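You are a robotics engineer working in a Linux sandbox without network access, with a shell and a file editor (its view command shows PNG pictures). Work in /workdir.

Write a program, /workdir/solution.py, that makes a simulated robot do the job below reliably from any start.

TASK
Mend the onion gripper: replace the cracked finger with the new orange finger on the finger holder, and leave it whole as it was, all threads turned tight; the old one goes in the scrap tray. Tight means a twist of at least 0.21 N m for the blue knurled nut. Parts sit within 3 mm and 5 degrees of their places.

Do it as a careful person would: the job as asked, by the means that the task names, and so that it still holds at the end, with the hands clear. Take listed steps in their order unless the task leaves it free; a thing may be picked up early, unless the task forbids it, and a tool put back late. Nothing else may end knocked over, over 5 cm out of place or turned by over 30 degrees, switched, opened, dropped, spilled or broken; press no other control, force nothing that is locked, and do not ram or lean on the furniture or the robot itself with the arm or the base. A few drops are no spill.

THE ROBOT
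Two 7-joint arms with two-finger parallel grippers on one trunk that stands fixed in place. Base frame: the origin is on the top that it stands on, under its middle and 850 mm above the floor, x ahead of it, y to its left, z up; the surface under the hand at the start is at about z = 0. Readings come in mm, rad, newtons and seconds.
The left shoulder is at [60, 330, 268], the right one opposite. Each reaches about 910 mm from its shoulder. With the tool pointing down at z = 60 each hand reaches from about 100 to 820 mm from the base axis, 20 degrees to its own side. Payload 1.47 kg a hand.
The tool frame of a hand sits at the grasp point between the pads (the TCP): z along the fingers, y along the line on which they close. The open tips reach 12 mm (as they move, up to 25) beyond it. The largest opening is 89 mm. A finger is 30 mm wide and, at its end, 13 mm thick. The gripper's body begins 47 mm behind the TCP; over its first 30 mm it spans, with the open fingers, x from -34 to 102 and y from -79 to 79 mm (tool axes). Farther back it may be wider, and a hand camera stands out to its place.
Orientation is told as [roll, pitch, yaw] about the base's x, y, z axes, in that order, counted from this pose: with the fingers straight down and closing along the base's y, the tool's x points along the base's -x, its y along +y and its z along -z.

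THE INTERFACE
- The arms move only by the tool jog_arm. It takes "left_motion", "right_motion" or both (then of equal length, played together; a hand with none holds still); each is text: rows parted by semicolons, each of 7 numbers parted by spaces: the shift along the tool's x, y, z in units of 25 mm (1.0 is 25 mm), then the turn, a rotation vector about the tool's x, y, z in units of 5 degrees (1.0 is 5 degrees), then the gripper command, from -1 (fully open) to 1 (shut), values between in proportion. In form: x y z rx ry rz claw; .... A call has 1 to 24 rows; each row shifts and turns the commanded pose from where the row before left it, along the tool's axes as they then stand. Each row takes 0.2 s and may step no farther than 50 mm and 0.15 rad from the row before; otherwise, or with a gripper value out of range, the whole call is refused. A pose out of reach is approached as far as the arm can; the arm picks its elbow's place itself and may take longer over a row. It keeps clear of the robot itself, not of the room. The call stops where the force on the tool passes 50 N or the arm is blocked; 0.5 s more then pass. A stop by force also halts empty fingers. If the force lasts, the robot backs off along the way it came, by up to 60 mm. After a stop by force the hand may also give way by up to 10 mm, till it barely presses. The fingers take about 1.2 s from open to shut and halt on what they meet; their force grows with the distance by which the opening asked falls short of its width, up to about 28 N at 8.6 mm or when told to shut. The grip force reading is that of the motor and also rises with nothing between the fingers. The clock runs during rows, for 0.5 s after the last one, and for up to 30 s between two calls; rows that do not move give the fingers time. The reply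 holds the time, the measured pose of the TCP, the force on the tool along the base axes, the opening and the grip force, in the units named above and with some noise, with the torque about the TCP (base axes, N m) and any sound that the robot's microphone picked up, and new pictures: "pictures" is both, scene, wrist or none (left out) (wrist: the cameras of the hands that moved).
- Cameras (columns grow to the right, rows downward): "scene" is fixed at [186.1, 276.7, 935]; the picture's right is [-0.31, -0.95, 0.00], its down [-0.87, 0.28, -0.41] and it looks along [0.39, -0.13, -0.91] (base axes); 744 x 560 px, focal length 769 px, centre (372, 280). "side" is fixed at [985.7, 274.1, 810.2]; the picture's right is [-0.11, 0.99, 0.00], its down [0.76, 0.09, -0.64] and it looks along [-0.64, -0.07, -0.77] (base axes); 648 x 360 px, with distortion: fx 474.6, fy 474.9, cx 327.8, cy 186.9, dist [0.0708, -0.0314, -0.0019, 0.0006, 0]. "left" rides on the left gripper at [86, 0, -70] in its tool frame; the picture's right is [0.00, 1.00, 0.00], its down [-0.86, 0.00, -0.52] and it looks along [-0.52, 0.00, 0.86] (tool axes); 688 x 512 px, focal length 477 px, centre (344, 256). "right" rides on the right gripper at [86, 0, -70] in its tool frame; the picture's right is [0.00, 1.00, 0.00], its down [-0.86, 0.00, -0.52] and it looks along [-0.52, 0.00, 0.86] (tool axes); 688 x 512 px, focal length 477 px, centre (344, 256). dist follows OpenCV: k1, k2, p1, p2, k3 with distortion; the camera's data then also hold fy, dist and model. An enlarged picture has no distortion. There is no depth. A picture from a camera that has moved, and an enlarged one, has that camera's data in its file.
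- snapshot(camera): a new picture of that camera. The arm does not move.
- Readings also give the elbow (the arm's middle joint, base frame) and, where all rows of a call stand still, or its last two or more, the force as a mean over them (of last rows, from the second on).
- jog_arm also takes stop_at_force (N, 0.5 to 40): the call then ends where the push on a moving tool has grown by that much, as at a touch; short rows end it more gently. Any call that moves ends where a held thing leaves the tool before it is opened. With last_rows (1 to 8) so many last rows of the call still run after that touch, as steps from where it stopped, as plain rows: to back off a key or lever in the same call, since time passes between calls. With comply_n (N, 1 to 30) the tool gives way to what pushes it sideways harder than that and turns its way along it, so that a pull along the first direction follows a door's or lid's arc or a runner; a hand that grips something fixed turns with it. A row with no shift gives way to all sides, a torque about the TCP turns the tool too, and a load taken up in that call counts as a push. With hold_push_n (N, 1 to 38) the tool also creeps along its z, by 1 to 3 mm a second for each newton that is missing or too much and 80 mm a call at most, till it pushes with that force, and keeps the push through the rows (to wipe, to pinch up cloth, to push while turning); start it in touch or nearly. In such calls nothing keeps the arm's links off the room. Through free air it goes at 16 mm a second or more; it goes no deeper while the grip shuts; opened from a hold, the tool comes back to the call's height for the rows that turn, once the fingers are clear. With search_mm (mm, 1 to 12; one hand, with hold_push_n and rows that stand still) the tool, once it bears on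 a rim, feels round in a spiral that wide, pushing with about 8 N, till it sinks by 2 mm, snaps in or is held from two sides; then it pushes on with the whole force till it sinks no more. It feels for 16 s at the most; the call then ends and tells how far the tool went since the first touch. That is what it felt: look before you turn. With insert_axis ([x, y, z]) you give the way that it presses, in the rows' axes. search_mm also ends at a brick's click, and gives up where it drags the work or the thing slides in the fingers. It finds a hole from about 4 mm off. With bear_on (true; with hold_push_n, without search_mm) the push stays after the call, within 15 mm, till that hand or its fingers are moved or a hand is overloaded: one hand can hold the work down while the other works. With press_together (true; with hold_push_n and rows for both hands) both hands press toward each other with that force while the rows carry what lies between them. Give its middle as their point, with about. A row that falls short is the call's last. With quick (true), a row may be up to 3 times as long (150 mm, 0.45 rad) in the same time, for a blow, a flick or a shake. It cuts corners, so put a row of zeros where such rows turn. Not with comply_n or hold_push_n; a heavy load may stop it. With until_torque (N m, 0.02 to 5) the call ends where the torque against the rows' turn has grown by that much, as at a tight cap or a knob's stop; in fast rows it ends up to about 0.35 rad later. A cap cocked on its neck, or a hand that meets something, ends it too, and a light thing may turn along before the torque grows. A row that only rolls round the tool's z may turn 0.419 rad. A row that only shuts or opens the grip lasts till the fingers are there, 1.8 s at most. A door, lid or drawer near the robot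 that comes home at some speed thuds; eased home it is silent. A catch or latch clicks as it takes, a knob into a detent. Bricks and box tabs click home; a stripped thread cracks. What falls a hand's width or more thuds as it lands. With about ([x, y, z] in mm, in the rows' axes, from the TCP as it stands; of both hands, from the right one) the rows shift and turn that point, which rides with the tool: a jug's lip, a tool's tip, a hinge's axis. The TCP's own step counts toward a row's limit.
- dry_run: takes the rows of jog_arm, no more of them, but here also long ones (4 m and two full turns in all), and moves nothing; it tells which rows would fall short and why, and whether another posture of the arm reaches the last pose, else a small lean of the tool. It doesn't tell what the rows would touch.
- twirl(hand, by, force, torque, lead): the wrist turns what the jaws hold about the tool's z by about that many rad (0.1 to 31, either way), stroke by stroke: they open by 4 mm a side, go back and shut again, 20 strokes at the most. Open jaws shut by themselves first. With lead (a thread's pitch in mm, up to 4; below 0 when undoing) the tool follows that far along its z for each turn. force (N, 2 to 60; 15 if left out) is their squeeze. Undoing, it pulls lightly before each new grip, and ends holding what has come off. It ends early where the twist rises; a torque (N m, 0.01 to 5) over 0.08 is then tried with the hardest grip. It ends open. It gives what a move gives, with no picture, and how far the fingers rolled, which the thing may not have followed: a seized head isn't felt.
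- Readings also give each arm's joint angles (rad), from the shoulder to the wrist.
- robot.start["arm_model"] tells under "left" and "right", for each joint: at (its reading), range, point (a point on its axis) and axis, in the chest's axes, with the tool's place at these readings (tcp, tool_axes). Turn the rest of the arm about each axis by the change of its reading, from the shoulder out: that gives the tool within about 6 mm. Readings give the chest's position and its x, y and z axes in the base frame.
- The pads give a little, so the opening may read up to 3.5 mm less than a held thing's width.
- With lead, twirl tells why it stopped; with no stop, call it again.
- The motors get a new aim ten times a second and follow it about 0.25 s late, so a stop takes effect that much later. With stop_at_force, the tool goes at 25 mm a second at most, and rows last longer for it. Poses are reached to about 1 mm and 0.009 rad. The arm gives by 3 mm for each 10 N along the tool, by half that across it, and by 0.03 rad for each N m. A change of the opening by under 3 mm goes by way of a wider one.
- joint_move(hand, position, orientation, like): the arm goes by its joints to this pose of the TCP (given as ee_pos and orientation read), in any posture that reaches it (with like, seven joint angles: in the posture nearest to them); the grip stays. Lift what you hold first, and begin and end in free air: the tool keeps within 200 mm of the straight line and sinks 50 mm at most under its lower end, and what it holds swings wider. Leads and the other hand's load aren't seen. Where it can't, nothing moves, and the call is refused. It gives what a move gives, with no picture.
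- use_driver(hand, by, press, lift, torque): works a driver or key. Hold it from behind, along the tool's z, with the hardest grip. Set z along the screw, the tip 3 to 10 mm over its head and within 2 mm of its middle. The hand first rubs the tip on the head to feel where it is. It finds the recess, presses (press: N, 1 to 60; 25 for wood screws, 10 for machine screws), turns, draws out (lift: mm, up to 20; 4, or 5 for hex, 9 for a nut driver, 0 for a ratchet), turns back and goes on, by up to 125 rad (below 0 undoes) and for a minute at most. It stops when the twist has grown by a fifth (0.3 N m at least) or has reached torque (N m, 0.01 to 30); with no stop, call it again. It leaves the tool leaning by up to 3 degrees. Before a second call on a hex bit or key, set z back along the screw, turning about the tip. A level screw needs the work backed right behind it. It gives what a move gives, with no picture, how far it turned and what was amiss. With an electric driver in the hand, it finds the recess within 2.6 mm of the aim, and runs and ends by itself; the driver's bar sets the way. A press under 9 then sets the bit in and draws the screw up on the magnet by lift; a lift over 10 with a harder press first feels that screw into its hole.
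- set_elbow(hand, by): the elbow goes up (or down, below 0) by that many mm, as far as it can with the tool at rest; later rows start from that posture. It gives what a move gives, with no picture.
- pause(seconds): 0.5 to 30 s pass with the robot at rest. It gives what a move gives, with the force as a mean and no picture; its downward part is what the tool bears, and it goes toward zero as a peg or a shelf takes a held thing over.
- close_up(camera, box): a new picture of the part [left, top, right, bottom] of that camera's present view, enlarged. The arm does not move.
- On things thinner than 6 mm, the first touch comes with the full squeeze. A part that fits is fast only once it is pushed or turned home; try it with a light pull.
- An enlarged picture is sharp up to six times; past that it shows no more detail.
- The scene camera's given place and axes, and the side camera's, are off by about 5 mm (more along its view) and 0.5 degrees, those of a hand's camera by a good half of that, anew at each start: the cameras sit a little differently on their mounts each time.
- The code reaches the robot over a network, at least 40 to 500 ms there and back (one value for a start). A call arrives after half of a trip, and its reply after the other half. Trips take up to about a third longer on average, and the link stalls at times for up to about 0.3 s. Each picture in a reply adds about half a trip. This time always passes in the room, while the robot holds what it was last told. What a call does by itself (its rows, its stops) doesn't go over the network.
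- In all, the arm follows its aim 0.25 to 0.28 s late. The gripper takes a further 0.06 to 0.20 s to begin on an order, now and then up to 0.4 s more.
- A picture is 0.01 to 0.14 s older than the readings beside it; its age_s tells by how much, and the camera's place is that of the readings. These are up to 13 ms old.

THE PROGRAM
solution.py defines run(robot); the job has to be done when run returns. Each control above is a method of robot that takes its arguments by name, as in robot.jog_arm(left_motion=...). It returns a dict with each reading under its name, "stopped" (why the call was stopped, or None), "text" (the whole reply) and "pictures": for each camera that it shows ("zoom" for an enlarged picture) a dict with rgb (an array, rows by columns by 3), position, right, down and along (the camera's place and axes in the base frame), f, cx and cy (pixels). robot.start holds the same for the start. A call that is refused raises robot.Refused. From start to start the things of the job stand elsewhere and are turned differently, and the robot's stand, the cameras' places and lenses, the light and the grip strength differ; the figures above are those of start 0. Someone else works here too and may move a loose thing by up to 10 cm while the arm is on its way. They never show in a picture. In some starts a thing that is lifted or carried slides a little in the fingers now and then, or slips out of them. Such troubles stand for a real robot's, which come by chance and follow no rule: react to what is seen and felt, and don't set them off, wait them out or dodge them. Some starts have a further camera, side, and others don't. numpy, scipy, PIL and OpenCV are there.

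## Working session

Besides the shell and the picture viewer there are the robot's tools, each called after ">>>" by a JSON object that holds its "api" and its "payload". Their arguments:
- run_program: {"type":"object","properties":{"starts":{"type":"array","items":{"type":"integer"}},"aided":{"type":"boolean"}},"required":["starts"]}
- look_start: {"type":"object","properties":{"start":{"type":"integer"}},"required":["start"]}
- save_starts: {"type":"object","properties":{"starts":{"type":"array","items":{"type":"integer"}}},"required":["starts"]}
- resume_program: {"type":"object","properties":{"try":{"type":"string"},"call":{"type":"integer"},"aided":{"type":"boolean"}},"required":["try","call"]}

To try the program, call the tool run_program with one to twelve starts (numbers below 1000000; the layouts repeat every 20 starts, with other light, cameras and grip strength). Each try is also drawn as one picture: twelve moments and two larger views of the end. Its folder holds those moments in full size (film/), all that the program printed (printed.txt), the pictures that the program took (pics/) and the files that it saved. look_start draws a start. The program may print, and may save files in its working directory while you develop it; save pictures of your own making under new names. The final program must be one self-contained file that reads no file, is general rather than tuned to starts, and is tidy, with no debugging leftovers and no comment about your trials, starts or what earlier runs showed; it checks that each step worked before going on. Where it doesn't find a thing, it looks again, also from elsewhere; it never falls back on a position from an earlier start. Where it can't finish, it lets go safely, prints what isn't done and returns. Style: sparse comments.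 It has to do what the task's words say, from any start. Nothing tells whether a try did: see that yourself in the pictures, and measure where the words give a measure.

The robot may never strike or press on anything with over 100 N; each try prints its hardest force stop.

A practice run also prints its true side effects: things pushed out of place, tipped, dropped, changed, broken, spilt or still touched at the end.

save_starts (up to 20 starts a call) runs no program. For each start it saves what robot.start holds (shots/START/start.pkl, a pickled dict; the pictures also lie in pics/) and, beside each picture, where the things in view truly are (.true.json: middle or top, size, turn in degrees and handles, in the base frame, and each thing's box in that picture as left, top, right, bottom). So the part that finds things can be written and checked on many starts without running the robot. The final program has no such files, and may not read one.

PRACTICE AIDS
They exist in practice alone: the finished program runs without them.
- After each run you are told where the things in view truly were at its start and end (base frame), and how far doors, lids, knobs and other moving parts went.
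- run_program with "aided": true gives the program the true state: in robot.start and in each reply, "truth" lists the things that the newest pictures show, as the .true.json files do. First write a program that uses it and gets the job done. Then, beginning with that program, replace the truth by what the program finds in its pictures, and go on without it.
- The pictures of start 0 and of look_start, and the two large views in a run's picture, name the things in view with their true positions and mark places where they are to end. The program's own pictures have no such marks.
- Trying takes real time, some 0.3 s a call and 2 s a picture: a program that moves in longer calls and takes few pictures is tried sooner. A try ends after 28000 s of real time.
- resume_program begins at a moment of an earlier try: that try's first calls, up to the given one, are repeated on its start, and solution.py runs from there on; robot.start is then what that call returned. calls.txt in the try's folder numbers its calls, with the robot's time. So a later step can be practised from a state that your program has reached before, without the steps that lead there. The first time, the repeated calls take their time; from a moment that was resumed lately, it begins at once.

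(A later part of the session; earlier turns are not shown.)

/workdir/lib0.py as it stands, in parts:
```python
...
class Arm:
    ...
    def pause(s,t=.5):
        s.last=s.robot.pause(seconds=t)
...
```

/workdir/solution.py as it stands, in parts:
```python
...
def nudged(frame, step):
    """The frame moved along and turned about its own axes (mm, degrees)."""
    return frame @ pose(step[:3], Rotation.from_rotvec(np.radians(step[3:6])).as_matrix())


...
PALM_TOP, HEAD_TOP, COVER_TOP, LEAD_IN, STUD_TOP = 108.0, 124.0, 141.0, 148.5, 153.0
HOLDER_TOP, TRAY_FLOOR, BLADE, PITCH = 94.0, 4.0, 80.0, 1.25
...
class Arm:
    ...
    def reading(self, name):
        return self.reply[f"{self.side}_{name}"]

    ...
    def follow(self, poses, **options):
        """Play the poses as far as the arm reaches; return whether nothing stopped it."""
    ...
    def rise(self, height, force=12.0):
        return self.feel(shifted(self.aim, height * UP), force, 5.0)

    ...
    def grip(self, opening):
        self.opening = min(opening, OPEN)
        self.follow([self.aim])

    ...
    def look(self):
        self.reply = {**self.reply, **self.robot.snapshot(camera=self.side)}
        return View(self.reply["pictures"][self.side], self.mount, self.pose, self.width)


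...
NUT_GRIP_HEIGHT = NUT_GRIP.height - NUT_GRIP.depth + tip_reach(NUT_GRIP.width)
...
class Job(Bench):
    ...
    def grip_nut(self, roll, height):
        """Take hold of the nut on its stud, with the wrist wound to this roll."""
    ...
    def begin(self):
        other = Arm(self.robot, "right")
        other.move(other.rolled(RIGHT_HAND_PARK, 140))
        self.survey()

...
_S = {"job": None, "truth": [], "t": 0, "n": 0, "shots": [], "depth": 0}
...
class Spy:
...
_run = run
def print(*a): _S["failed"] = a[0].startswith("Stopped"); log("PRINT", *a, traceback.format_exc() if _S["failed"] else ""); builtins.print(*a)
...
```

>>> {"api": "run_program", "payload": {"starts": [3,8,14,18], "aided": true}}

```text
start 3: the program ran to its end; ended at 373 s after 212 calls; force stops 0; side effects: none; picture: runs/050_start3/film.png
truly, at the start (base frame, mm): onion gripper middle [551.0, 359.0, 77.0], turned -176.0 degrees; orange finger middle [552.0, 343.0, 76.0], turned -176.0 degrees; orange finger middle [584.0, 379.0, 76.0], turned -86.0 degrees; orange finger middle [516.0, 374.0, 76.0], turned -86.0 degrees; orange finger middle [500.0, 155.0, 62.0], turned 86.0 degrees; round cover middle [549.0, 376.0, 132.0], turned -175.0 degrees; blue knurled nut middle [550.0, 376.0, 149.0], turned -176.0 degrees; cracked finger middle [547.0, 410.0, 76.0], turned -176.0 degrees; grip scrap top [547.0, 18.0, 4.0], turned 120.0 degrees; onion middle [250.0, 20.0, 31.0], turned 0.0 degrees; finger holder middle [500.0, 155.0, 47.0], turned 86.0 degrees; scrap tray middle [547.0, 18.0, 13.0], turned 120.0 degrees; onion middle [258.0, 417.0, 31.0], turned 0.0 degrees; onion middle [266.0, 496.0, 36.0], turned 0.0 degrees
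truly, at the end (base frame, mm): onion gripper middle [551.0, 359.0, 77.0], turned -175.0 degrees; orange finger middle [552.0, 342.0, 76.0], turned -175.0 degrees; orange finger middle [583.0, 379.0, 76.0], turned -85.0 degrees; orange finger middle [500.0, 155.0, 62.0], turned 86.0 degrees; round cover middle [549.0, 376.0, 132.0], turned -175.0 degrees; blue knurled nut middle [550.0, 376.0, 149.0], turned 174.0 degrees; cracked finger middle [547.0, 410.0, 76.0], turned -175.0 degrees; grip scrap top [547.0, 18.0, 4.0], turned 120.0 degrees; finger holder middle [500.0, 155.0, 47.0], turned 86.0 degrees; onion middle [258.0, 417.0, 31.0], turned 0.0 degrees; onion middle [266.0, 496.0, 36.0], turned 0.0 degrees; onion middle [179.0, -620.0, 36.0], turned 0.0 degrees; scrap tray middle [547.0, 18.0, 13.0], turned 120.0 degrees; onion middle [240.0, -310.0, 36.0], turned 0.0 degrees; onion middle [40.0, -470.0, 36.0], turned 0.0 degrees
factory undo [0.07, 0.05, 0.1, 0.06, 0.05, 0.05, 0.06, 0.09, 0.06, 0.08, 0.08, 0.08, 0.06, 0.08, 0.06, 0.08, 0.04, 0.04, 0.08, 0.07] yaws [-176.0, -176.0] [-176.0, -166.0]
twirl 0.32 ['fingers rolled: 1.85', 'strokes: 3', 'stopped: the twist at the wrist rose to the torque asked for'] yaws [-176.0, -135.0] [-176.0, 136.0]
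after 0.32 undo [0.09, 0.13, 0.15, 0.13, 0.07, 0.1, 0.11, 0.04, -0.0, -0.03, 0.05, 0.09, -0.0, 0.13, 0.14, 0.19, 0.2, 0.15, 0.21, 0.18] yaws [-176.0, 136.0] [-175.0, 137.0]
twirl 0.32 ['fingers rolled: 0.367', 'strokes: 2', 'stopped: the twist at the wrist rose to the torque asked for'] yaws [-175.0, 138.0] [-175.0, 138.0]
after 0.32 undo [0.07, 0.15, 0.04, -0.01, 0.14, -0.01, 0.03, 0.08, 0.03, 0.02, 0.12, 0.12, 0.19, 0.31, 0.29, 0.17, 0.24, 0.17, 0.09, 0.37] yaws [-175.0, 138.0] [-175.0, 140.0]
twirl 0.4 ['fingers rolled: 0.82', 'strokes: 2', 'stopped: the twist at the wrist rose to the torque asked for'] yaws [-175.0, 169.0] [-175.0, 144.0]
after 0.40 undo [0.17, 0.19, 0.17, 0.17, 0.13, 0.2, 0.18, 0.07, 0.08, 0.18, 0.1, 0.17, 0.17, 0.04, 0.13, -0.03, 0.03, 0.03, 0.2, 0.09] yaws [-175.0, 144.0] [-175.0, 146.0]
twirl 0.48 ['fingers rolled: 0.82', 'strokes: 2', 'stopped: the twist at the wrist rose to the torque asked for'] yaws [-175.0, 174.0] [-175.0, 145.0]
after 0.48 undo [0.01, 0.11, 0.22, 0.2, 0.2, 0.17, 0.19, 0.14, 0.13, 0.12, 0.09, 0.07, 0.07, 0.13, 0.04, 0.05, 0.19, 0.02, 0.13, 0.15] yaws [-175.0, 145.0] [-175.0, 147.0]

start 8: the program ran to its end; ended at 305 s after 212 calls; force stops 0; side effects: none; picture: runs/050_start8/film.png
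truly, at the start (base frame, mm): onion gripper middle [557.0, 364.0, 77.0], turned 162.0 degrees; orange finger middle [552.0, 348.0, 76.0], turned 162.0 degrees; orange finger middle [595.0, 370.0, 76.0], turned -108.0 degrees; orange finger middle [531.0, 392.0, 76.0], turned -108.0 degrees; orange finger middle [575.0, 233.0, 62.0], turned 92.0 degrees; round cover middle [563.0, 381.0, 132.0], turned 162.0 degrees; blue knurled nut middle [563.0, 381.0, 149.0], turned 162.0 degrees; cracked finger middle [574.0, 413.0, 76.0], turned 162.0 degrees; grip scrap top [599.0, 104.0, 4.0], turned 64.0 degrees; onion middle [258.0, 417.0, 31.0], turned 0.0 degrees; onion middle [250.0, 20.0, 31.0], turned 0.0 degrees; onion middle [266.0, 496.0, 36.0], turned 0.0 degrees; onion middle [124.0, 510.0, 33.0], turned 0.0 degrees
truly, at the end (base frame, mm): onion gripper middle [557.0, 364.0, 77.0], turned 162.0 degrees; orange finger middle [552.0, 349.0, 76.0], turned 162.0 degrees; orange finger middle [595.0, 370.0, 76.0], turned -108.0 degrees; orange finger middle [575.0, 233.0, 62.0], turned 92.0 degrees; round cover middle [562.0, 381.0, 132.0], turned 162.0 degrees; blue knurled nut middle [563.0, 381.0, 149.0], turned 148.0 degrees; cracked finger middle [573.0, 413.0, 76.0], turned 162.0 degrees; grip scrap top [599.0, 104.0, 4.0], turned 64.0 degrees; finger holder middle [575.0, 233.0, 47.0], turned 92.0 degrees; scrap tray middle [599.0, 104.0, 13.0], turned 64.0 degrees; onion middle [258.0, 417.0, 31.0], turned 0.0 degrees; onion middle [266.0, 496.0, 36.0], turned 0.0 degrees; onion middle [179.0, -620.0, 36.0], turned 0.0 degrees; onion middle [240.0, -310.0, 36.0], turned 0.0 degrees; onion middle [40.0, -470.0, 36.0], turned 0.0 degrees
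factory undo [0.04, 0.06, 0.03, 0.07, 0.05, 0.06, 0.04, 0.07, 0.05, 0.06, 0.06, 0.13, 0.06, 0.09, 0.08, 0.07, 0.04, 0.1, 0.06, 0.07] yaws [162.0, 162.0] [162.0, 168.0]
twirl 0.32 ['fingers rolled: 3.002', 'strokes: 2'] yaws [162.0, -162.0] [162.0, 118.0]
after 0.32 undo [0.29, 0.2, 0.28, 0.32, 0.19, 0.25, 0.18, 0.16, 0.14, 0.21, 0.16, 0.14, 0.24, 0.22, 0.14, 0.22, 0.21, 0.18, 0.2, 0.22] yaws [162.0, 118.0] [162.0, 120.0]
twirl 0.32 ['fingers rolled: 0.017', 'strokes: 2', 'stopped: the twist at the wrist rose to the torque asked for'] yaws [162.0, 141.0] [162.0, 126.0]
after 0.32 undo [0.02, 0.2, 0.25, 0.1, 0.17, 0.15, 0.13, 0.22, 0.16, 0.15, 0.13, 0.11, 0.13, 0.13, 0.2, 0.08, 0.23, 0.19, 0.2, 0.24] yaws [162.0, 126.0] [162.0, 130.0]
twirl 0.4 ['fingers rolled: 0.541', 'strokes: 2', 'stopped: the twist at the wrist rose to the torque asked for'] yaws [162.0, 147.0] [162.0, 125.0]
after 0.40 undo [0.17, 0.25, 0.24, 0.24, 0.23, 0.22, 0.26, 0.17, 0.26, 0.15, 0.18, 0.16, 0.15, 0.11, 0.06, 0.16, 0.22, 0.24, 0.09, 0.1] yaws [162.0, 125.0] [162.0, 128.0]
twirl 0.48 ['fingers rolled: 0.82', 'strokes: 2', 'stopped: the twist at the wrist rose to the torque asked for'] yaws [162.0, 148.0] [162.0, 121.0]
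after 0.48 undo [0.1, 0.2, 0.03, 0.08, 0.19, 0.19, 0.14, 0.19, 0.06, 0.19, 0.11, 0.04, 0.13, 0.14, -0.01, -0.0, 0.13, 0.09, 0.06, -0.04] yaws [162.0, 121.0] [162.0, 122.0]

start 14: the program ran to its end; ended at 290 s after 212 calls; force stops 0; side effects: none; picture: runs/050_start14/film.png
truly, at the start (base frame, mm): onion gripper middle [229.0, 509.0, 77.0], turned -164.0 degrees; orange finger middle [234.0, 493.0, 76.0], turned -164.0 degrees; orange finger middle [257.0, 535.0, 76.0], turned -74.0 degrees; orange finger middle [192.0, 516.0, 76.0], turned -74.0 degrees; orange finger middle [285.0, 275.0, 62.0], turned 114.0 degrees; round cover middle [224.0, 526.0, 132.0], turned -165.0 degrees; blue knurled nut middle [225.0, 526.0, 149.0], turned -164.0 degrees; cracked finger middle [215.0, 558.0, 76.0], turned -164.0 degrees; grip scrap top [383.0, 272.0, 4.0], turned 86.0 degrees; onion middle [16.0, 646.0, 36.0], turned 0.0 degrees; onion middle [8.0, 567.0, 31.0], turned 0.0 degrees; onion middle [-126.0, 660.0, 33.0], turned 0.0 degrees; onion middle [15.0, 1024.0, 37.0], turned 0.0 degrees; finger holder middle [285.0, 275.0, 47.0], turned 114.0 degrees; scrap tray middle [383.0, 272.0, 13.0], turned 86.0 degrees
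truly, at the end (base frame, mm): onion gripper middle [229.0, 509.0, 77.0], turned -164.0 degrees; orange finger middle [234.0, 493.0, 76.0], turned -164.0 degrees; orange finger middle [257.0, 535.0, 76.0], turned -74.0 degrees; orange finger middle [192.0, 516.0, 76.0], turned -74.0 degrees; orange finger middle [285.0, 275.0, 62.0], turned 114.0 degrees; round cover middle [224.0, 526.0, 132.0], turned -165.0 degrees; blue knurled nut middle [225.0, 526.0, 149.0], turned -170.0 degrees; cracked finger middle [215.0, 558.0, 76.0], turned -164.0 degrees; grip scrap top [383.0, 272.0, 4.0], turned 86.0 degrees; onion middle [8.0, 567.0, 31.0], turned 0.0 degrees; onion middle [16.0, 646.0, 36.0], turned 0.0 degrees; finger holder middle [285.0, 275.0, 47.0], turned 114.0 degrees; scrap tray middle [383.0, 272.0, 13.0], turned 86.0 degrees; onion middle [-126.0, 660.0, 33.0], turned 0.0 degrees
factory undo [0.1, 0.12, 0.08, 0.05, 0.09, 0.09, 0.09, 0.09, 0.02, 0.05, 0.07, 0.12, 0.07, 0.06, -0.0, 0.08, 0.09, 0.07, 0.05, 0.08] yaws [-164.0, -164.0] [-164.0, -155.0]
twirl 0.32 ['fingers rolled: 1.449', 'strokes: 3', 'stopped: the twist at the wrist rose to the torque asked for'] yaws [-164.0, -124.0] [-164.0, 153.0]
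after 0.32 undo [0.12, 0.05, 0.14, 0.1, 0.1, 0.1, 0.11, 0.21, 0.13, 0.15, 0.21, 0.04, 0.16, 0.2, 0.17, 0.25, 0.25, 0.26, 0.26, 0.17] yaws [-164.0, 153.0] [-164.0, 155.0]
twirl 0.32 ['fingers rolled: 0.017', 'strokes: 2', 'stopped: the twist at the wrist rose to the torque asked for'] yaws [-164.0, -175.0] [-164.0, 168.0]
after 0.32 undo [0.14, 0.19, 0.12, 0.22, 0.19, 0.22, 0.11, 0.2, 0.21, 0.2, 0.1, 0.12, 0.2, 0.11, 0.16, 0.14, 0.16, 0.17, 0.17, 0.16] yaws [-164.0, 168.0] [-164.0, 172.0]
twirl 0.4 ['fingers rolled: 0.82', 'strokes: 2', 'stopped: the twist at the wrist rose to the torque asked for'] yaws [-164.0, -162.0] [-164.0, 161.0]
after 0.40 undo [0.17, 0.11, 0.07, 0.18, 0.09, -0.06, 0.04, 0.09, 0.18, 0.2, 0.18, 0.06, 0.17, 0.22, 0.22, 0.23, 0.19, 0.31, 0.18, 0.27] yaws [-164.0, 161.0] [-164.0, 164.0]
twirl 0.48 ['fingers rolled: 0.838', 'strokes: 2', 'stopped: the twist at the wrist rose to the torque asked for'] yaws [-164.0, -165.0] [-164.0, 157.0]
after 0.48 undo [-0.2, 0.03, -0.0, 0.15, 0.18, 0.1, 0.23, -0.0, 0.14, 0.29, 0.25, 0.27, 0.28, 0.19, 0.3, 0.14, 0.3, 0.29, 0.39, 0.19] yaws [-164.0, 157.0] [-164.0, 160.0]

start 18: the program ran to its end; ended at 347 s after 212 calls; force stops 0; side effects: none; picture: runs/050_start18/film.png
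truly, at the start (base frame, mm): onion gripper middle [449.0, 347.0, 77.0], turned -173.0 degrees; orange finger middle [451.0, 330.0, 76.0], turned -173.0 degrees; orange finger middle [480.0, 368.0, 76.0], turned -83.0 degrees; orange finger middle [413.0, 360.0, 76.0], turned -83.0 degrees; orange finger middle [479.0, 104.0, 62.0], turned 100.0 degrees; round cover middle [446.0, 364.0, 132.0], turned -173.0 degrees; blue knurled nut middle [446.0, 364.0, 149.0], turned -173.0 degrees; cracked finger middle [442.0, 398.0, 76.0], turned -173.0 degrees; grip scrap top [574.0, 114.0, 4.0], turned 85.0 degrees; finger holder middle [479.0, 104.0, 47.0], turned 100.0 degrees; onion middle [216.0, 496.0, 36.0], turned 0.0 degrees; onion middle [208.0, 417.0, 31.0], turned 0.0 degrees; onion middle [200.0, 20.0, 31.0], turned 0.0 degrees; scrap tray middle [574.0, 114.0, 13.0], turned 85.0 degrees
truly, at the end (base frame, mm): onion gripper middle [448.0, 347.0, 77.0], turned -172.0 degrees; orange finger middle [450.0, 331.0, 76.0], turned -172.0 degrees; orange finger middle [479.0, 369.0, 76.0], turned -82.0 degrees; orange finger middle [479.0, 104.0, 62.0], turned 100.0 degrees; round cover middle [445.0, 364.0, 132.0], turned -172.0 degrees; blue knurled nut middle [446.0, 364.0, 149.0], turned 177.0 degrees; grip scrap top [574.0, 114.0, 4.0], turned 85.0 degrees; onion middle [208.0, 417.0, 31.0], turned 0.0 degrees; finger holder middle [479.0, 104.0, 47.0], turned 100.0 degrees; onion middle [216.0, 496.0, 36.0], turned 0.0 degrees; scrap tray middle [574.0, 114.0, 13.0], turned 85.0 degrees; onion middle [129.0, -620.0, 36.0], turned 0.0 degrees; onion middle [190.0, -310.0, 36.0], turned 0.0 degrees; onion middle [74.0, 510.0, 33.0], turned 0.0 degrees
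factory undo [0.05, 0.07, 0.07, 0.03, 0.07, 0.08, 0.11, 0.05, 0.03, 0.09, 0.12, 0.04, 0.1, 0.07, 0.05, 0.05, 0.06, 0.02, 0.06, 0.02] yaws [-173.0, -173.0] [-173.0, -163.0]
twirl 0.32 ['fingers rolled: 3.002', 'strokes: 2'] yaws [-173.0, -133.0] [-173.0, 140.0]
after 0.32 undo [0.14, 0.23, 0.13, 0.24, 0.19, 0.16, 0.24, 0.13, 0.21, 0.17, 0.28, 0.22, 0.17, 0.22, 0.11, 0.1, 0.16, 0.21, 0.22, 0.2] yaws [-173.0, 140.0] [-173.0, 143.0]
twirl 0.32 ['fingers rolled: 0.017', 'strokes: 2', 'stopped: the twist at the wrist rose to the torque asked for'] yaws [-173.0, 163.0] [-173.0, 158.0]
after 0.32 undo [0.2, 0.14, 0.23, 0.08, 0.12, 0.1, 0.19, 0.14, 0.17, 0.17, 0.17, 0.18, 0.16, 0.17, 0.14, 0.16, 0.17, 0.13, 0.16, 0.22] yaws [-173.0, 158.0] [-173.0, 163.0]
twirl 0.4 ['fingers rolled: 1.065', 'strokes: 2', 'stopped: the twist at the wrist rose to the torque asked for'] yaws [-173.0, -175.0] [-173.0, 152.0]
after 0.40 undo [0.13, 0.17, 0.17, 0.15, 0.2, 0.17, 0.13, 0.19, 0.13, 0.22, 0.2, 0.17, 0.09, 0.13, 0.14, 0.12, 0.07, 0.03, 0.15, 0.19] yaws [-173.0, 152.0] [-173.0, 154.0]
twirl 0.48 ['fingers rolled: 0.82', 'strokes: 2', 'stopped: the twist at the wrist rose to the torque asked for'] yaws [-172.0, -178.0] [-172.0, 148.0]
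after 0.48 undo [0.16, 0.13, 0.07, 0.09, 0.06, 0.11, 0.03, 0.11, 0.04, 0.02, 0.06, -0.04, 0.01, 0.06, 0.16, 0.13, 0.15, 0.24, 0.24, 0.27] yaws [-172.0, 148.0] [-172.0, 149.0]
```

```bash
cd /workdir; cat > tmp/probe2.py <<'EOF'


def _yaw():
    d = {x["name"]: x["yaw"] for x in _S["truth"] if x["name"] in ("blue knurled nut", "onion gripper")}
    return (d.get("onion gripper", np.nan) - d.get("blue knurled nut", np.nan) + 180) % 360 - 180


def _sweep(j, label, step, count):
    out = []
    for k in range(count):
        j.arm.follow([nudged(j.arm.aim, np.array((0, 0, PITCH * a / 360, 0, 0, a))) for a in np.linspace(0, step, 4)[1:]])
        tz = [j.arm.reading("ft_torque")[2]]
        for _ in range(3):
            tz.append(j.robot.pause(seconds=0.5)["left_ft_torque"][2])
        j.arm.look()
        out.append("%d:%s" % (_yaw(), "/".join("%d" % round(100 * t) for t in tz)))
    builtins.print(label, "  ".join(out))


def run(robot):
    j = Job(Spy(robot))
    try:
        j.begin()
        j.grip_nut(0, COVER_TOP + NUT_GRIP_HEIGHT)
        _sweep(j, "undo", -6, 14)
        _sweep(j, "tighten", 4, 38)
        j.arm.grip(45)
        j.arm.rise(30)
    except Exception:
        builtins.print(traceback.format_exc()[-900:])
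EOF
cat src/[a-z]_*.py tmp/probe2.py > solution.py; python3 -c "import ast;ast.parse(open('solution.py').read())"; wc -l solution.py
```

```text
1583 solution.py
```

>>> {"api": "run_program", "payload": {"starts": [3,8,14,18], "aided": true}}

```text
start 3: the program ran to its end; ended at 413 s after 293 calls; force stops 0; side effects: none; picture: runs/051_start3/film.png
truly, at the start (base frame, mm): onion gripper middle [551.0, 359.0, 77.0], turned -176.0 degrees; orange finger middle [552.0, 343.0, 76.0], turned -176.0 degrees; orange finger middle [584.0, 379.0, 76.0], turned -86.0 degrees; orange finger middle [516.0, 374.0, 76.0], turned -86.0 degrees; orange finger middle [500.0, 155.0, 62.0], turned 86.0 degrees; round cover middle [549.0, 376.0, 132.0], turned -175.0 degrees; blue knurled nut middle [550.0, 376.0, 149.0], turned -176.0 degrees; cracked finger middle [547.0, 410.0, 76.0], turned -176.0 degrees; grip scrap top [547.0, 18.0, 4.0], turned 120.0 degrees; onion middle [250.0, 20.0, 31.0], turned 0.0 degrees; finger holder middle [500.0, 155.0, 47.0], turned 86.0 degrees; scrap tray middle [547.0, 18.0, 13.0], turned 120.0 degrees; onion middle [258.0, 417.0, 31.0], turned 0.0 degrees; onion middle [266.0, 496.0, 36.0], turned 0.0 degrees
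truly, at the end (base frame, mm): onion gripper middle [552.0, 359.0, 77.0], turned -176.0 degrees; orange finger middle [553.0, 342.0, 76.0], turned -176.0 degrees; orange finger middle [584.0, 379.0, 76.0], turned -86.0 degrees; orange finger middle [516.0, 374.0, 76.0], turned -86.0 degrees; orange finger middle [500.0, 155.0, 62.0], turned 86.0 degrees; round cover middle [550.0, 376.0, 132.0], turned -176.0 degrees; blue knurled nut middle [550.0, 376.0, 149.0], turned 143.0 degrees; cracked finger middle [548.0, 410.0, 76.0], turned -176.0 degrees; grip scrap top [547.0, 18.0, 4.0], turned 120.0 degrees; finger holder middle [500.0, 155.0, 47.0], turned 86.0 degrees; onion middle [258.0, 417.0, 31.0], turned 0.0 degrees; onion middle [266.0, 496.0, 36.0], turned 0.0 degrees; onion middle [179.0, -620.0, 36.0], turned 0.0 degrees; scrap tray middle [547.0, 18.0, 13.0], turned 120.0 degrees; onion middle [240.0, -310.0, 36.0], turned 0.0 degrees; onion middle [40.0, -470.0, 36.0], turned 0.0 degrees
undo -6:-4/-6/1/0  -13:-6/-3/-8/0  -18:-9/-1/-2/0  -24:-8/-1/0/-1  -30:-3/-4/-2/-2  -36:-3/-3/-3/-2  -42:4/2/2/-3  -48:-1/3/4/0  -54:0/-3/-5/-2  -60:0/-3/2/-2  -66:-2/-3/1/1  -72:-5/-1/0/1  -78:-7/-2/-5/-3  -84:-3/-2/-5/-6
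tighten -80:-1/2/5/-3  -76:4/6/2/3  -72:6/2/3/3  -68:5/1/0/0  -64:2/4/4/1  -60:6/4/0/-1  -56:6/0/-4/-1  -52:-1/-6/-1/-1  -48:-2/0/-4/-2  -44:3/2/-2/4  -40:4/0/1/2  -36:2/1/-1/-2  -33:-3/2/0/3  -28:4/1/-2/1  -24:7/-1/-1/2  -21:9/1/5/-1  -17:5/5/2/3  -13:9/4/7/6  -8:8/8/5/4  -5:13/9/4/5  0:11/6/3/1  3:19/8/5/4  7:15/-1/7/0  11:17/10/6/9  15:16/9/-1/6  19:22/15/9/6  22:29/17/11/7  26:30/18/10/12  30:35/19/11/11  33:38/18/13/19  37:44/24/21/15  40:46/27/20/18  40:38/24/20/16  41:26/12/20/14  41:23/23/16/7  41:24/15/9/11  41:15/1/4/7  41:5/-2/-6/-6

start 8: the program ran to its end; ended at 343 s after 293 calls; force stops 0; side effects: none; picture: runs/051_start8/film.png
truly, at the start (base frame, mm): onion gripper middle [557.0, 364.0, 77.0], turned 162.0 degrees; orange finger middle [552.0, 348.0, 76.0], turned 162.0 degrees; orange finger middle [595.0, 370.0, 76.0], turned -108.0 degrees; orange finger middle [531.0, 392.0, 76.0], turned -108.0 degrees; orange finger middle [575.0, 233.0, 62.0], turned 92.0 degrees; round cover middle [563.0, 381.0, 132.0], turned 162.0 degrees; blue knurled nut middle [563.0, 381.0, 149.0], turned 162.0 degrees; cracked finger middle [574.0, 413.0, 76.0], turned 162.0 degrees; grip scrap top [599.0, 104.0, 4.0], turned 64.0 degrees; onion middle [258.0, 417.0, 31.0], turned 0.0 degrees; onion middle [250.0, 20.0, 31.0], turned 0.0 degrees; onion middle [266.0, 496.0, 36.0], turned 0.0 degrees; onion middle [124.0, 510.0, 33.0], turned 0.0 degrees
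truly, at the end (base frame, mm): onion gripper middle [558.0, 364.0, 77.0], turned 161.0 degrees; orange finger middle [552.0, 349.0, 76.0], turned 161.0 degrees; orange finger middle [595.0, 370.0, 76.0], turned -109.0 degrees; orange finger middle [575.0, 233.0, 62.0], turned 92.0 degrees; round cover middle [563.0, 381.0, 132.0], turned 161.0 degrees; blue knurled nut middle [563.0, 381.0, 149.0], turned 117.0 degrees; grip scrap top [599.0, 104.0, 4.0], turned 64.0 degrees; finger holder middle [575.0, 233.0, 47.0], turned 92.0 degrees; scrap tray middle [599.0, 104.0, 13.0], turned 64.0 degrees; onion middle [258.0, 417.0, 31.0], turned 0.0 degrees; onion middle [266.0, 496.0, 36.0], turned 0.0 degrees; onion middle [179.0, -620.0, 36.0], turned 0.0 degrees; onion middle [240.0, -310.0, 36.0], turned 0.0 degrees; onion middle [40.0, -470.0, 36.0], turned 0.0 degrees
undo -5:-6/-1/-3/-1  -11:-7/0/-1/0  -17:-2/1/3/1  -23:-3/-2/-3/-2  -29:2/-1/0/3  -35:-5/4/-3/0  -40:0/1/3/-1  -46:-3/-2/1/1  -52:-3/0/5/0  -58:-1/-3/3/2  -64:3/2/-1/1  -70:-3/0/0/5  -75:-1/1/0/5  -81:-6/1/1/7
tighten -77:6/-4/3/0  -73:3/1/1/2  -69:5/3/7/1  -64:2/5/2/1  -60:1/0/1/-1  -56:8/2/2/-4  -53:1/4/4/-1  -48:0/0/3/1  -44:3/-1/2/1  -40:2/-1/-1/0  -36:0/1/1/1  -32:5/0/1/4  -28:5/2/1/2  -24:5/-2/6/4  -19:5/3/6/1  -16:3/4/8/7  -11:13/9/4/2  -7:9/2/8/4  -3:16/7/10/4  1:11/5/10/6  5:15/6/3/4  9:14/8/6/4  13:16/11/7/10  17:21/8/11/9  21:22/15/8/8  25:24/15/7/5  28:30/26/10/12  32:39/27/18/14  36:40/28/11/5  40:54/28/25/14  43:50/26/26/17  43:39/25/19/14  44:26/19/14/10  44:27/24/13/17  44:18/15/16/8  44:12/8/5/2  44:24/13/9/9  44:34/20/14/6

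start 14: the program ran to its end; ended at 301 s after 293 calls; force stops 0; side effects: none; picture: runs/051_start14/film.png
truly, at the start (base frame, mm): onion gripper middle [229.0, 509.0, 77.0], turned -164.0 degrees; orange finger middle [234.0, 493.0, 76.0], turned -164.0 degrees; orange finger middle [257.0, 535.0, 76.0], turned -74.0 degrees; orange finger middle [192.0, 516.0, 76.0], turned -74.0 degrees; orange finger middle [285.0, 275.0, 62.0], turned 114.0 degrees; round cover middle [224.0, 526.0, 132.0], turned -165.0 degrees; blue knurled nut middle [225.0, 526.0, 149.0], turned -164.0 degrees; cracked finger middle [215.0, 558.0, 76.0], turned -164.0 degrees; grip scrap top [383.0, 272.0, 4.0], turned 86.0 degrees; onion middle [16.0, 646.0, 36.0], turned 0.0 degrees; onion middle [8.0, 567.0, 31.0], turned 0.0 degrees; onion middle [-126.0, 660.0, 33.0], turned 0.0 degrees; onion middle [15.0, 1024.0, 37.0], turned 0.0 degrees; finger holder middle [285.0, 275.0, 47.0], turned 114.0 degrees; scrap tray middle [383.0, 272.0, 13.0], turned 86.0 degrees
truly, at the end (base frame, mm): onion gripper middle [230.0, 509.0, 77.0], turned -165.0 degrees; orange finger middle [234.0, 493.0, 76.0], turned -165.0 degrees; orange finger middle [258.0, 534.0, 76.0], turned -75.0 degrees; orange finger middle [193.0, 517.0, 76.0], turned -75.0 degrees; orange finger middle [285.0, 275.0, 62.0], turned 114.0 degrees; round cover middle [225.0, 526.0, 132.0], turned -166.0 degrees; blue knurled nut middle [226.0, 525.0, 149.0], turned 149.0 degrees; cracked finger middle [217.0, 558.0, 76.0], turned -165.0 degrees; grip scrap top [383.0, 272.0, 4.0], turned 86.0 degrees; onion middle [8.0, 567.0, 31.0], turned 0.0 degrees; onion middle [16.0,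 646.0, 36.0], turned 0.0 degrees; finger holder middle [285.0, 275.0, 47.0], turned 114.0 degrees; scrap tray middle [383.0, 272.0, 13.0], turned 86.0 degrees; onion middle [-126.0, 660.0, 33.0], turned 0.0 degrees
undo -6:-8/-1/-2/-3  -12:0/-2/-3/-5  -18:-6/-3/-3/0  -24:-6/1/-1/1  -30:-1/-3/-5/3  -36:0/7/0/1  -42:0/2/-2/2  -48:-4/4/-6/-1  -54:-6/1/1/2  -60:0/-1/2/-1  -66:-4/-2/2/-1  -72:-4/1/1/1  -78:-1/-10/-3/0  -84:-3/-5/-5/-8
tighten -80:3/2/1/-3  -76:9/0/5/-2  -72:1/2/2/3  -68:2/-1/1/-2  -64:2/0/2/1  -60:7/-1/2/4  -56:4/-3/3/-5  -52:0/5/-4/1  -48:1/0/-1/3  -44:3/-1/2/1  -40:3/6/0/-1  -36:-2/-2/3/1  -32:3/5/3/5  -28:3/1/0/0  -24:5/4/3/5  -20:5/4/6/3  -16:9/2/4/6  -12:6/6/-1/3  -8:9/1/4/1  -4:13/5/4/5  0:14/6/1/8  4:16/5/4/7  8:14/10/5/5  11:13/5/7/4  15:19/11/5/2  19:25/14/10/8  22:25/22/15/6  23:17/16/8/5  23:12/4/5/6  23:13/10/3/5  26:31/8/20/18  29:30/25/17/23  32:38/8/0/10  36:40/15/20/11  39:40/20/14/8  41:45/11/6/21  45:52/23/27/21  46:43/19/13/19

start 18: the program ran to its end; ended at 389 s after 293 calls; force stops 0; side effects: none; picture: runs/051_start18/film.png
truly, at the start (base frame, mm): onion gripper middle [449.0, 347.0, 77.0], turned -173.0 degrees; orange finger middle [451.0, 330.0, 76.0], turned -173.0 degrees; orange finger middle [480.0, 368.0, 76.0], turned -83.0 degrees; orange finger middle [413.0, 360.0, 76.0], turned -83.0 degrees; orange finger middle [479.0, 104.0, 62.0], turned 100.0 degrees; round cover middle [446.0, 364.0, 132.0], turned -173.0 degrees; blue knurled nut middle [446.0, 364.0, 149.0], turned -173.0 degrees; cracked finger middle [442.0, 398.0, 76.0], turned -173.0 degrees; grip scrap top [574.0, 114.0, 4.0], turned 85.0 degrees; finger holder middle [479.0, 104.0, 47.0], turned 100.0 degrees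; onion middle [216.0, 496.0, 36.0], turned 0.0 degrees; onion middle [208.0, 417.0, 31.0], turned 0.0 degrees; onion middle [200.0, 20.0, 31.0], turned 0.0 degrees; scrap tray middle [574.0, 114.0, 13.0], turned 85.0 degrees
truly, at the end (base frame, mm): onion gripper middle [448.0, 347.0, 77.0], turned -173.0 degrees; orange finger middle [450.0, 330.0, 76.0], turned -173.0 degrees; orange finger middle [480.0, 368.0, 76.0], turned -83.0 degrees; orange finger middle [412.0, 360.0, 76.0], turned -83.0 degrees; orange finger middle [479.0, 104.0, 62.0], turned 100.0 degrees; round cover middle [446.0, 364.0, 132.0], turned -173.0 degrees; blue knurled nut middle [446.0, 364.0, 149.0], turned 145.0 degrees; grip scrap top [574.0, 114.0, 4.0], turned 85.0 degrees; onion middle [208.0, 417.0, 31.0], turned 0.0 degrees; finger holder middle [479.0, 104.0, 47.0], turned 100.0 degrees; onion middle [216.0, 496.0, 36.0], turned 0.0 degrees; scrap tray middle [574.0, 114.0, 13.0], turned 85.0 degrees; onion middle [129.0, -620.0, 36.0], turned 0.0 degrees; onion middle [190.0, -310.0, 36.0], turned 0.0 degrees; onion middle [74.0, 510.0, 33.0], turned 0.0 degrees
undo -6:-10/-2/-4/-1  -12:-6/-9/-3/-1  -18:3/-3/-1/-1  -24:-3/5/-1/1  -30:4/1/-2/-2  -36:-1/-6/-1/-2  -42:-4/-3/2/2  -49:-2/-3/1/3  -55:5/5/-1/2  -61:-5/-1/-1/0  -68:-2/0/0/-2  -74:-2/-3/-2/-2  -80:-2/-4/-3/-3  -86:-5/-2/0/-3
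tighten -82:4/-1/1/0  -78:2/3/-2/-3  -75:2/1/-3/-3  -71:2/-2/-4/-2  -68:4/0/-1/-1  -64:-4/-4/1/-3  -61:0/-2/1/1  -57:-2/4/-5/-5  -55:-3/3/1/-2  -52:0/0/-8/4  -49:-2/5/-2/-2  -45:-3/2/-2/4  -41:2/0/-3/-4  -38:2/-4/1/-3  -34:-5/-4/-4/-1  -30:-3/-3/3/-2  -26:1/9/-5/6  -22:10/5/-2/2  -18:4/-2/1/2  -14:-2/-2/3/-4  -10:0/6/-6/-4  -6:10/10/2/7  -2:9/7/3/8  2:12/4/4/6  6:14/10/10/6  9:20/14/5/4  13:20/5/6/8  17:15/12/13/11  21:20/9/9/7  25:33/13/11/9  28:35/22/-4/-4  31:41/17/14/14  35:39/25/14/7  38:45/22/23/19  41:41/30/19/12  41:31/21/10/18  42:28/15/20/15  42:30/11/10/5
```

```bash
cd /workdir; cat > tmp/probe3.py <<'EOF'


def _yaw():
    d = {x["name"]: x["yaw"] for x in _S["truth"] if x["name"] in ("blue knurled nut", "onion gripper")}
    return (d.get("onion gripper", np.nan) - d.get("blue knurled nut", np.nan) + 180) % 360 - 180


def run(robot):
    try:
        _run(Spy(robot))
        j = _S["job"]
        if _S.get("failed"):
            return
        j.arm.look(); y0 = _yaw()
        j.grip_nut(60, COVER_TOP + NUT_GRIP_HEIGHT)
        out = []
        for k in range(9):
            j.arm.follow([nudged(j.arm.aim, np.array((0, 0, PITCH * a / 360, 0, 0, a))) for a in np.linspace(0, 4, 4)[1:]])
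            tz = j.arm.reading("ft_torque")[2]
            j.arm.look()
            out.append("%.0f:%d" % ((_yaw() - y0 + 180) % 360 - 180, round(100 * tz)))
        builtins.print("further tightening (nut deg : twist/100)", "  ".join(out))
        j.arm.grip(45)
        j.arm.rise(30)
    except Exception:
        builtins.print(traceback.format_exc()[-900:])
EOF
cat src/[a-z]_*.py tmp/probe3.py > solution.py; python3 -c "import ast;ast.parse(open('solution.py').read())"; wc -l solution.py
```

```text
1579 solution.py
```

>>> {"api": "run_program", "payload": {"starts": [311,314,316,321,326,329], "aided": true}}

```text
start 311: the program ran to its end; ended at 691 s after 415 calls; force stops 0; side effects: none; picture: runs/052_start311/film.png
truly, at the start (base frame, mm): onion gripper middle [513.0, 353.0, 77.0], turned 178.0 degrees; orange finger middle [512.0, 337.0, 76.0], turned 178.0 degrees; orange finger middle [547.0, 370.0, 76.0], turned -92.0 degrees; orange finger middle [479.0, 372.0, 76.0], turned -92.0 degrees; orange finger middle [488.0, 181.0, 62.0], turned 123.0 degrees; round cover middle [513.0, 371.0, 132.0], turned 178.0 degrees; blue knurled nut middle [513.0, 371.0, 149.0], turned 178.0 degrees; cracked finger middle [515.0, 405.0, 76.0], turned 178.0 degrees; grip scrap top [587.0, 22.0, 4.0], turned 106.0 degrees; onion middle [258.0, 417.0, 31.0], turned 0.0 degrees; onion middle [266.0, 496.0, 36.0], turned 0.0 degrees; finger holder middle [488.0, 181.0, 47.0], turned 123.0 degrees; onion middle [250.0, 20.0, 31.0], turned 0.0 degrees; onion middle [124.0, 510.0, 33.0], turned 0.0 degrees
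truly, at the end (base frame, mm): onion gripper middle [512.0, 355.0, 77.0], turned 179.0 degrees; orange finger middle [511.0, 338.0, 76.0], turned 179.0 degrees; orange finger middle [546.0, 372.0, 76.0], turned -91.0 degrees; orange finger middle [478.0, 373.0, 76.0], turned -91.0 degrees; orange finger middle [513.0, 407.0, 76.0], turned 179.0 degrees; round cover middle [513.0, 372.0, 132.0], turned 180.0 degrees; blue knurled nut middle [512.0, 372.0, 149.0], turned 133.0 degrees; cracked finger middle [586.0, 31.0, 11.0], turned 16.0 degrees; grip scrap top [587.0, 22.0, 4.0], turned 106.0 degrees; finger holder middle [488.0, 181.0, 47.0], turned 123.0 degrees; onion middle [258.0, 417.0, 31.0], turned 0.0 degrees; onion middle [266.0, 496.0, 36.0], turned 0.0 degrees; onion middle [179.0, -620.0, 36.0], turned 0.0 degrees; onion middle [240.0, -310.0, 36.0], turned 0.0 degrees; scrap tray middle [587.0, 22.0, 13.0], turned 106.0 degrees; onion middle [40.0, -470.0, 36.0], turned 0.0 degrees
The onion gripper is mended.
further tightening (nut deg : twist/100) 4:41  7:44  10:30  11:33  11:25  11:20  11:19  11:14  11:24

start 314: the program ran to its end; ended at 700 s after 404 calls; force stops 0; side effects: none; picture: runs/052_start314/film.png
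truly, at the start (base frame, mm): onion gripper middle [229.0, 509.0, 77.0], turned -164.0 degrees; orange finger middle [234.0, 493.0, 76.0], turned -164.0 degrees; orange finger middle [257.0, 535.0, 76.0], turned -74.0 degrees; orange finger middle [192.0, 516.0, 76.0], turned -74.0 degrees; orange finger middle [285.0, 275.0, 62.0], turned 114.0 degrees; round cover middle [224.0, 526.0, 132.0], turned -165.0 degrees; blue knurled nut middle [225.0, 526.0, 149.0], turned -164.0 degrees; cracked finger middle [215.0, 558.0, 76.0], turned -164.0 degrees; grip scrap top [383.0, 272.0, 4.0], turned 86.0 degrees; finger holder middle [285.0, 275.0, 47.0], turned 114.0 degrees; scrap tray middle [383.0, 272.0, 13.0], turned 86.0 degrees
truly, at the end (base frame, mm): onion gripper middle [227.0, 508.0, 77.0], turned -165.0 degrees; orange finger middle [231.0, 492.0, 76.0], turned -165.0 degrees; orange finger middle [255.0, 534.0, 76.0], turned -75.0 degrees; orange finger middle [189.0, 516.0, 76.0], turned -75.0 degrees; orange finger middle [213.0, 558.0, 76.0], turned -165.0 degrees; round cover middle [222.0, 526.0, 132.0], turned -165.0 degrees; blue knurled nut middle [222.0, 525.0, 149.0], turned -177.0 degrees; cracked finger middle [383.0, 277.0, 11.0], turned -5.0 degrees; grip scrap top [383.0, 272.0, 4.0], turned 86.0 degrees; onion middle [8.0, 567.0, 31.0], turned 0.0 degrees; onion middle [16.0, 646.0, 36.0], turned 0.0 degrees; finger holder middle [285.0, 275.0, 47.0], turned 114.0 degrees; scrap tray middle [383.0, 272.0, 13.0], turned 86.0 degrees
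The onion gripper is mended.
further tightening (nut deg : twist/100) 0:15  1:12  1:21  4:33  7:32  11:39  13:44  15:47  16:39

start 316: the program ran to its end; ended at 631 s after 388 calls; force stops 0; side effects: none; picture: runs/052_start316/film.png
truly, at the start (base frame, mm): onion gripper middle [497.0, 342.0, 77.0], turned 179.0 degrees; orange finger middle [497.0, 325.0, 76.0], turned 179.0 degrees; orange finger middle [531.0, 359.0, 76.0], turned -90.0 degrees; orange finger middle [463.0, 359.0, 76.0], turned -91.0 degrees; orange finger middle [525.0, 116.0, 62.0], turned 121.0 degrees; round cover middle [497.0, 359.0, 132.0], turned 179.0 degrees; blue knurled nut middle [497.0, 359.0, 149.0], turned 179.0 degrees; cracked finger middle [497.0, 393.0, 76.0], turned 179.0 degrees; grip scrap top [643.0, 70.0, 4.0], turned 89.0 degrees; onion middle [266.0, 496.0, 36.0], turned 0.0 degrees; onion middle [258.0, 417.0, 31.0], turned 0.0 degrees; onion middle [250.0, 20.0, 31.0], turned 0.0 degrees; finger holder middle [525.0, 116.0, 47.0], turned 121.0 degrees
truly, at the end (base frame, mm): onion gripper middle [497.0, 341.0, 77.0], turned 179.0 degrees; orange finger middle [497.0, 325.0, 76.0], turned 179.0 degrees; orange finger middle [531.0, 359.0, 76.0], turned -90.0 degrees; orange finger middle [463.0, 359.0, 76.0], turned -91.0 degrees; orange finger middle [498.0, 393.0, 76.0], turned 180.0 degrees; round cover middle [498.0, 359.0, 132.0], turned 178.0 degrees; blue knurled nut middle [497.0, 359.0, 149.0], turned -160.0 degrees; cracked finger middle [644.0, 74.0, 11.0], turned -1.0 degrees; grip scrap top [643.0, 70.0, 4.0], turned 89.0 degrees; finger holder middle [525.0, 116.0, 47.0], turned 121.0 degrees; onion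 middle [258.0, 417.0, 31.0], turned 0.0 degrees; onion middle [266.0, 496.0, 36.0], turned 0.0 degrees; scrap tray middle [643.0, 70.0, 13.0], turned 89.0 degrees; onion middle [179.0, -620.0, 36.0], turned 0.0 degrees; onion middle [240.0, -310.0, 36.0], turned 0.0 degrees; onion middle [40.0, -470.0, 36.0], turned 0.0 degrees
The onion gripper is mended.
further tightening (nut deg : twist/100) 0:15  0:17  1:9  1:26  1:33  5:29  8:45  11:44  12:40

start 321: the program ran to its end; ended at 742 s after 399 calls; force stops 0; side effects: none; picture: runs/052_start321/film.png
truly, at the start (base frame, mm): onion gripper middle [456.0, 298.0, 77.0], turned 171.0 degrees; orange finger middle [454.0, 281.0, 76.0], turned 171.0 degrees; orange finger middle [425.0, 320.0, 76.0], turned -99.0 degrees; orange finger middle [475.0, 81.0, 62.0], turned 59.0 degrees; round cover middle [459.0, 315.0, 132.0], turned 172.0 degrees; blue knurled nut middle [459.0, 315.0, 149.0], turned 171.0 degrees; cracked finger middle [464.0, 348.0, 76.0], turned 171.0 degrees; grip scrap top [589.0, 128.0, 4.0], turned 89.0 degrees; finger holder middle [475.0, 81.0, 47.0], turned 59.0 degrees; onion middle [200.0, -30.0, 31.0], turned 0.0 degrees; scrap tray middle [589.0, 128.0, 13.0], turned 89.0 degrees; onion middle [216.0, 446.0, 36.0], turned 0.0 degrees
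truly, at the end (base frame, mm): onion gripper middle [455.0, 298.0, 77.0], turned 171.0 degrees; orange finger middle [453.0, 281.0, 76.0], turned 171.0 degrees; orange finger middle [491.0, 310.0, 76.0], turned -99.0 degrees; orange finger middle [424.0, 320.0, 76.0], turned -99.0 degrees; orange finger middle [463.0, 349.0, 76.0], turned 171.0 degrees; round cover middle [458.0, 315.0, 132.0], turned 172.0 degrees; blue knurled nut middle [458.0, 315.0, 149.0], turned -166.0 degrees; cracked finger middle [587.0, 132.0, 11.0], turned -1.0 degrees; grip scrap top [589.0, 128.0, 4.0], turned 89.0 degrees; finger holder middle [475.0, 81.0, 47.0], turned 59.0 degrees; scrap tray middle [589.0, 128.0, 13.0], turned 89.0 degrees; onion middle [208.0, 367.0, 31.0], turned 0.0 degrees; onion middle [216.0, 446.0, 36.0], turned 0.0 degrees; onion middle [129.0, -670.0, 36.0], turned 0.0 degrees
The onion gripper is mended.
further tightening (nut deg : twist/100) 0:26  1:12  1:13  1:23  2:32  5:20  8:37  10:47  14:49

start 326: the program ran to its end; ended at 693 s after 423 calls; force stops 0; side effects: none; picture: runs/052_start326/film.png
truly, at the start (base frame, mm): onion gripper middle [475.0, 350.0, 77.0], turned 170.0 degrees; orange finger middle [472.0, 333.0, 76.0], turned 170.0 degrees; orange finger middle [512.0, 361.0, 76.0], turned -100.0 degrees; orange finger middle [445.0, 372.0, 76.0], turned -100.0 degrees; orange finger middle [503.0, 141.0, 62.0], turned 103.0 degrees; round cover middle [478.0, 367.0, 132.0], turned 170.0 degrees; blue knurled nut middle [478.0, 367.0, 149.0], turned 170.0 degrees; cracked finger middle [484.0, 400.0, 76.0], turned 170.0 degrees; grip scrap top [597.0, -16.0, 4.0], turned 72.0 degrees; onion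 middle [258.0, 417.0, 31.0], turned 0.0 degrees; onion middle [266.0, 496.0, 36.0], turned 0.0 degrees; finger holder middle [503.0, 141.0, 47.0], turned 103.0 degrees; scrap tray middle [597.0, -16.0, 13.0], turned 72.0 degrees; onion middle [250.0, 20.0, 31.0], turned 0.0 degrees; onion middle [124.0, 510.0, 33.0], turned 0.0 degrees
truly, at the end (base frame, mm): onion gripper middle [475.0, 350.0, 77.0], turned 171.0 degrees; orange finger middle [472.0, 334.0, 76.0], turned 171.0 degrees; orange finger middle [511.0, 362.0, 76.0], turned -99.0 degrees; orange finger middle [483.0, 401.0, 76.0], turned 170.0 degrees; round cover middle [478.0, 368.0, 132.0], turned 171.0 degrees; blue knurled nut middle [478.0, 367.0, 149.0], turned 54.0 degrees; cracked finger middle [598.0, -10.0, 11.0], turned -17.0 degrees; grip scrap top [597.0, -16.0, 4.0], turned 72.0 degrees; onion middle [258.0, 417.0, 31.0], turned 0.0 degrees; finger holder middle [503.0, 141.0, 47.0], turned 103.0 degrees; onion middle [266.0, 496.0, 36.0], turned 0.0 degrees; onion middle [179.0, -620.0, 36.0], turned 0.0 degrees; onion middle [240.0, -310.0, 36.0], turned 0.0 degrees; onion middle [124.0, 510.0, 33.0], turned 0.0 degrees; onion middle [40.0, -470.0, 36.0], turned 0.0 degrees; scrap tray middle [597.0, -16.0, 13.0], turned 72.0 degrees
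The onion gripper is mended.
further tightening (nut deg : twist/100) 0:9  0:18  0:13  0:7  1:35  3:30  6:31  10:50  11:41

start 329: the program ran to its end; ended at 641 s after 386 calls; force stops 0; side effects: none; picture: runs/052_start329/film.png
truly, at the start (base frame, mm): onion gripper middle [509.0, 353.0, 77.0], turned 166.0 degrees; orange finger middle [505.0, 337.0, 76.0], turned 166.0 degrees; orange finger middle [546.0, 362.0, 76.0], turned -104.0 degrees; orange finger middle [480.0, 378.0, 76.0], turned -104.0 degrees; orange finger middle [502.0, 181.0, 62.0], turned 98.0 degrees; round cover middle [513.0, 370.0, 132.0], turned 166.0 degrees; blue knurled nut middle [513.0, 370.0, 149.0], turned 166.0 degrees; cracked finger middle [521.0, 403.0, 76.0], turned 166.0 degrees; grip scrap top [644.0, 66.0, 4.0], turned 93.0 degrees; onion middle [250.0, 20.0, 31.0], turned 0.0 degrees; finger holder middle [502.0, 181.0, 47.0], turned 98.0 degrees; onion middle [266.0, 496.0, 36.0], turned 0.0 degrees; onion middle [258.0, 417.0, 31.0], turned 0.0 degrees; scrap tray middle [644.0, 66.0, 13.0], turned 93.0 degrees
truly, at the end (base frame, mm): onion gripper middle [507.0, 355.0, 77.0], turned 168.0 degrees; orange finger middle [503.0, 339.0, 76.0], turned 168.0 degrees; orange finger middle [544.0, 365.0, 76.0], turned -102.0 degrees; orange finger middle [477.0, 380.0, 76.0], turned -102.0 degrees; orange finger middle [519.0, 406.0, 76.0], turned 167.0 degrees; round cover middle [510.0, 373.0, 132.0], turned 168.0 degrees; blue knurled nut middle [511.0, 372.0, 149.0], turned 78.0 degrees; cracked finger middle [643.0, 68.0, 11.0], turned 3.0 degrees; grip scrap top [644.0, 66.0, 4.0], turned 93.0 degrees; finger holder middle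 [502.0, 181.0, 47.0], turned 98.0 degrees; onion middle [258.0, 417.0, 31.0], turned 0.0 degrees; onion middle [266.0, 496.0, 36.0], turned 0.0 degrees; onion middle [179.0, -620.0, 36.0], turned 0.0 degrees; scrap tray middle [644.0, 66.0, 13.0], turned 93.0 degrees; onion middle [240.0, -310.0, 36.0], turned 0.0 degrees; onion middle [40.0, -470.0, 36.0], turned 0.0 degrees
The onion gripper is mended.
further tightening (nut deg : twist/100) 1:20  1:23  2:19  2:18  2:11  2:26  5:35  8:37  11:39
```

```bash
cd /workdir; cp tmp/sol_044.py solution.py; cmp solution.py <(cat src/[a-y]_*.py) && echo identical; grep -n "open(\|pickle\|truth\|import " solution.py
```

```text
identical
5:import re
6:from collections import namedtuple
7:from contextlib import suppress
8:from functools import lru_cache
9:from itertools import product, takewhile
11:import cv2
12:import numpy as np
13:from scipy.spatial import ConvexHull
14:from scipy.spatial.transform import Rotation
```

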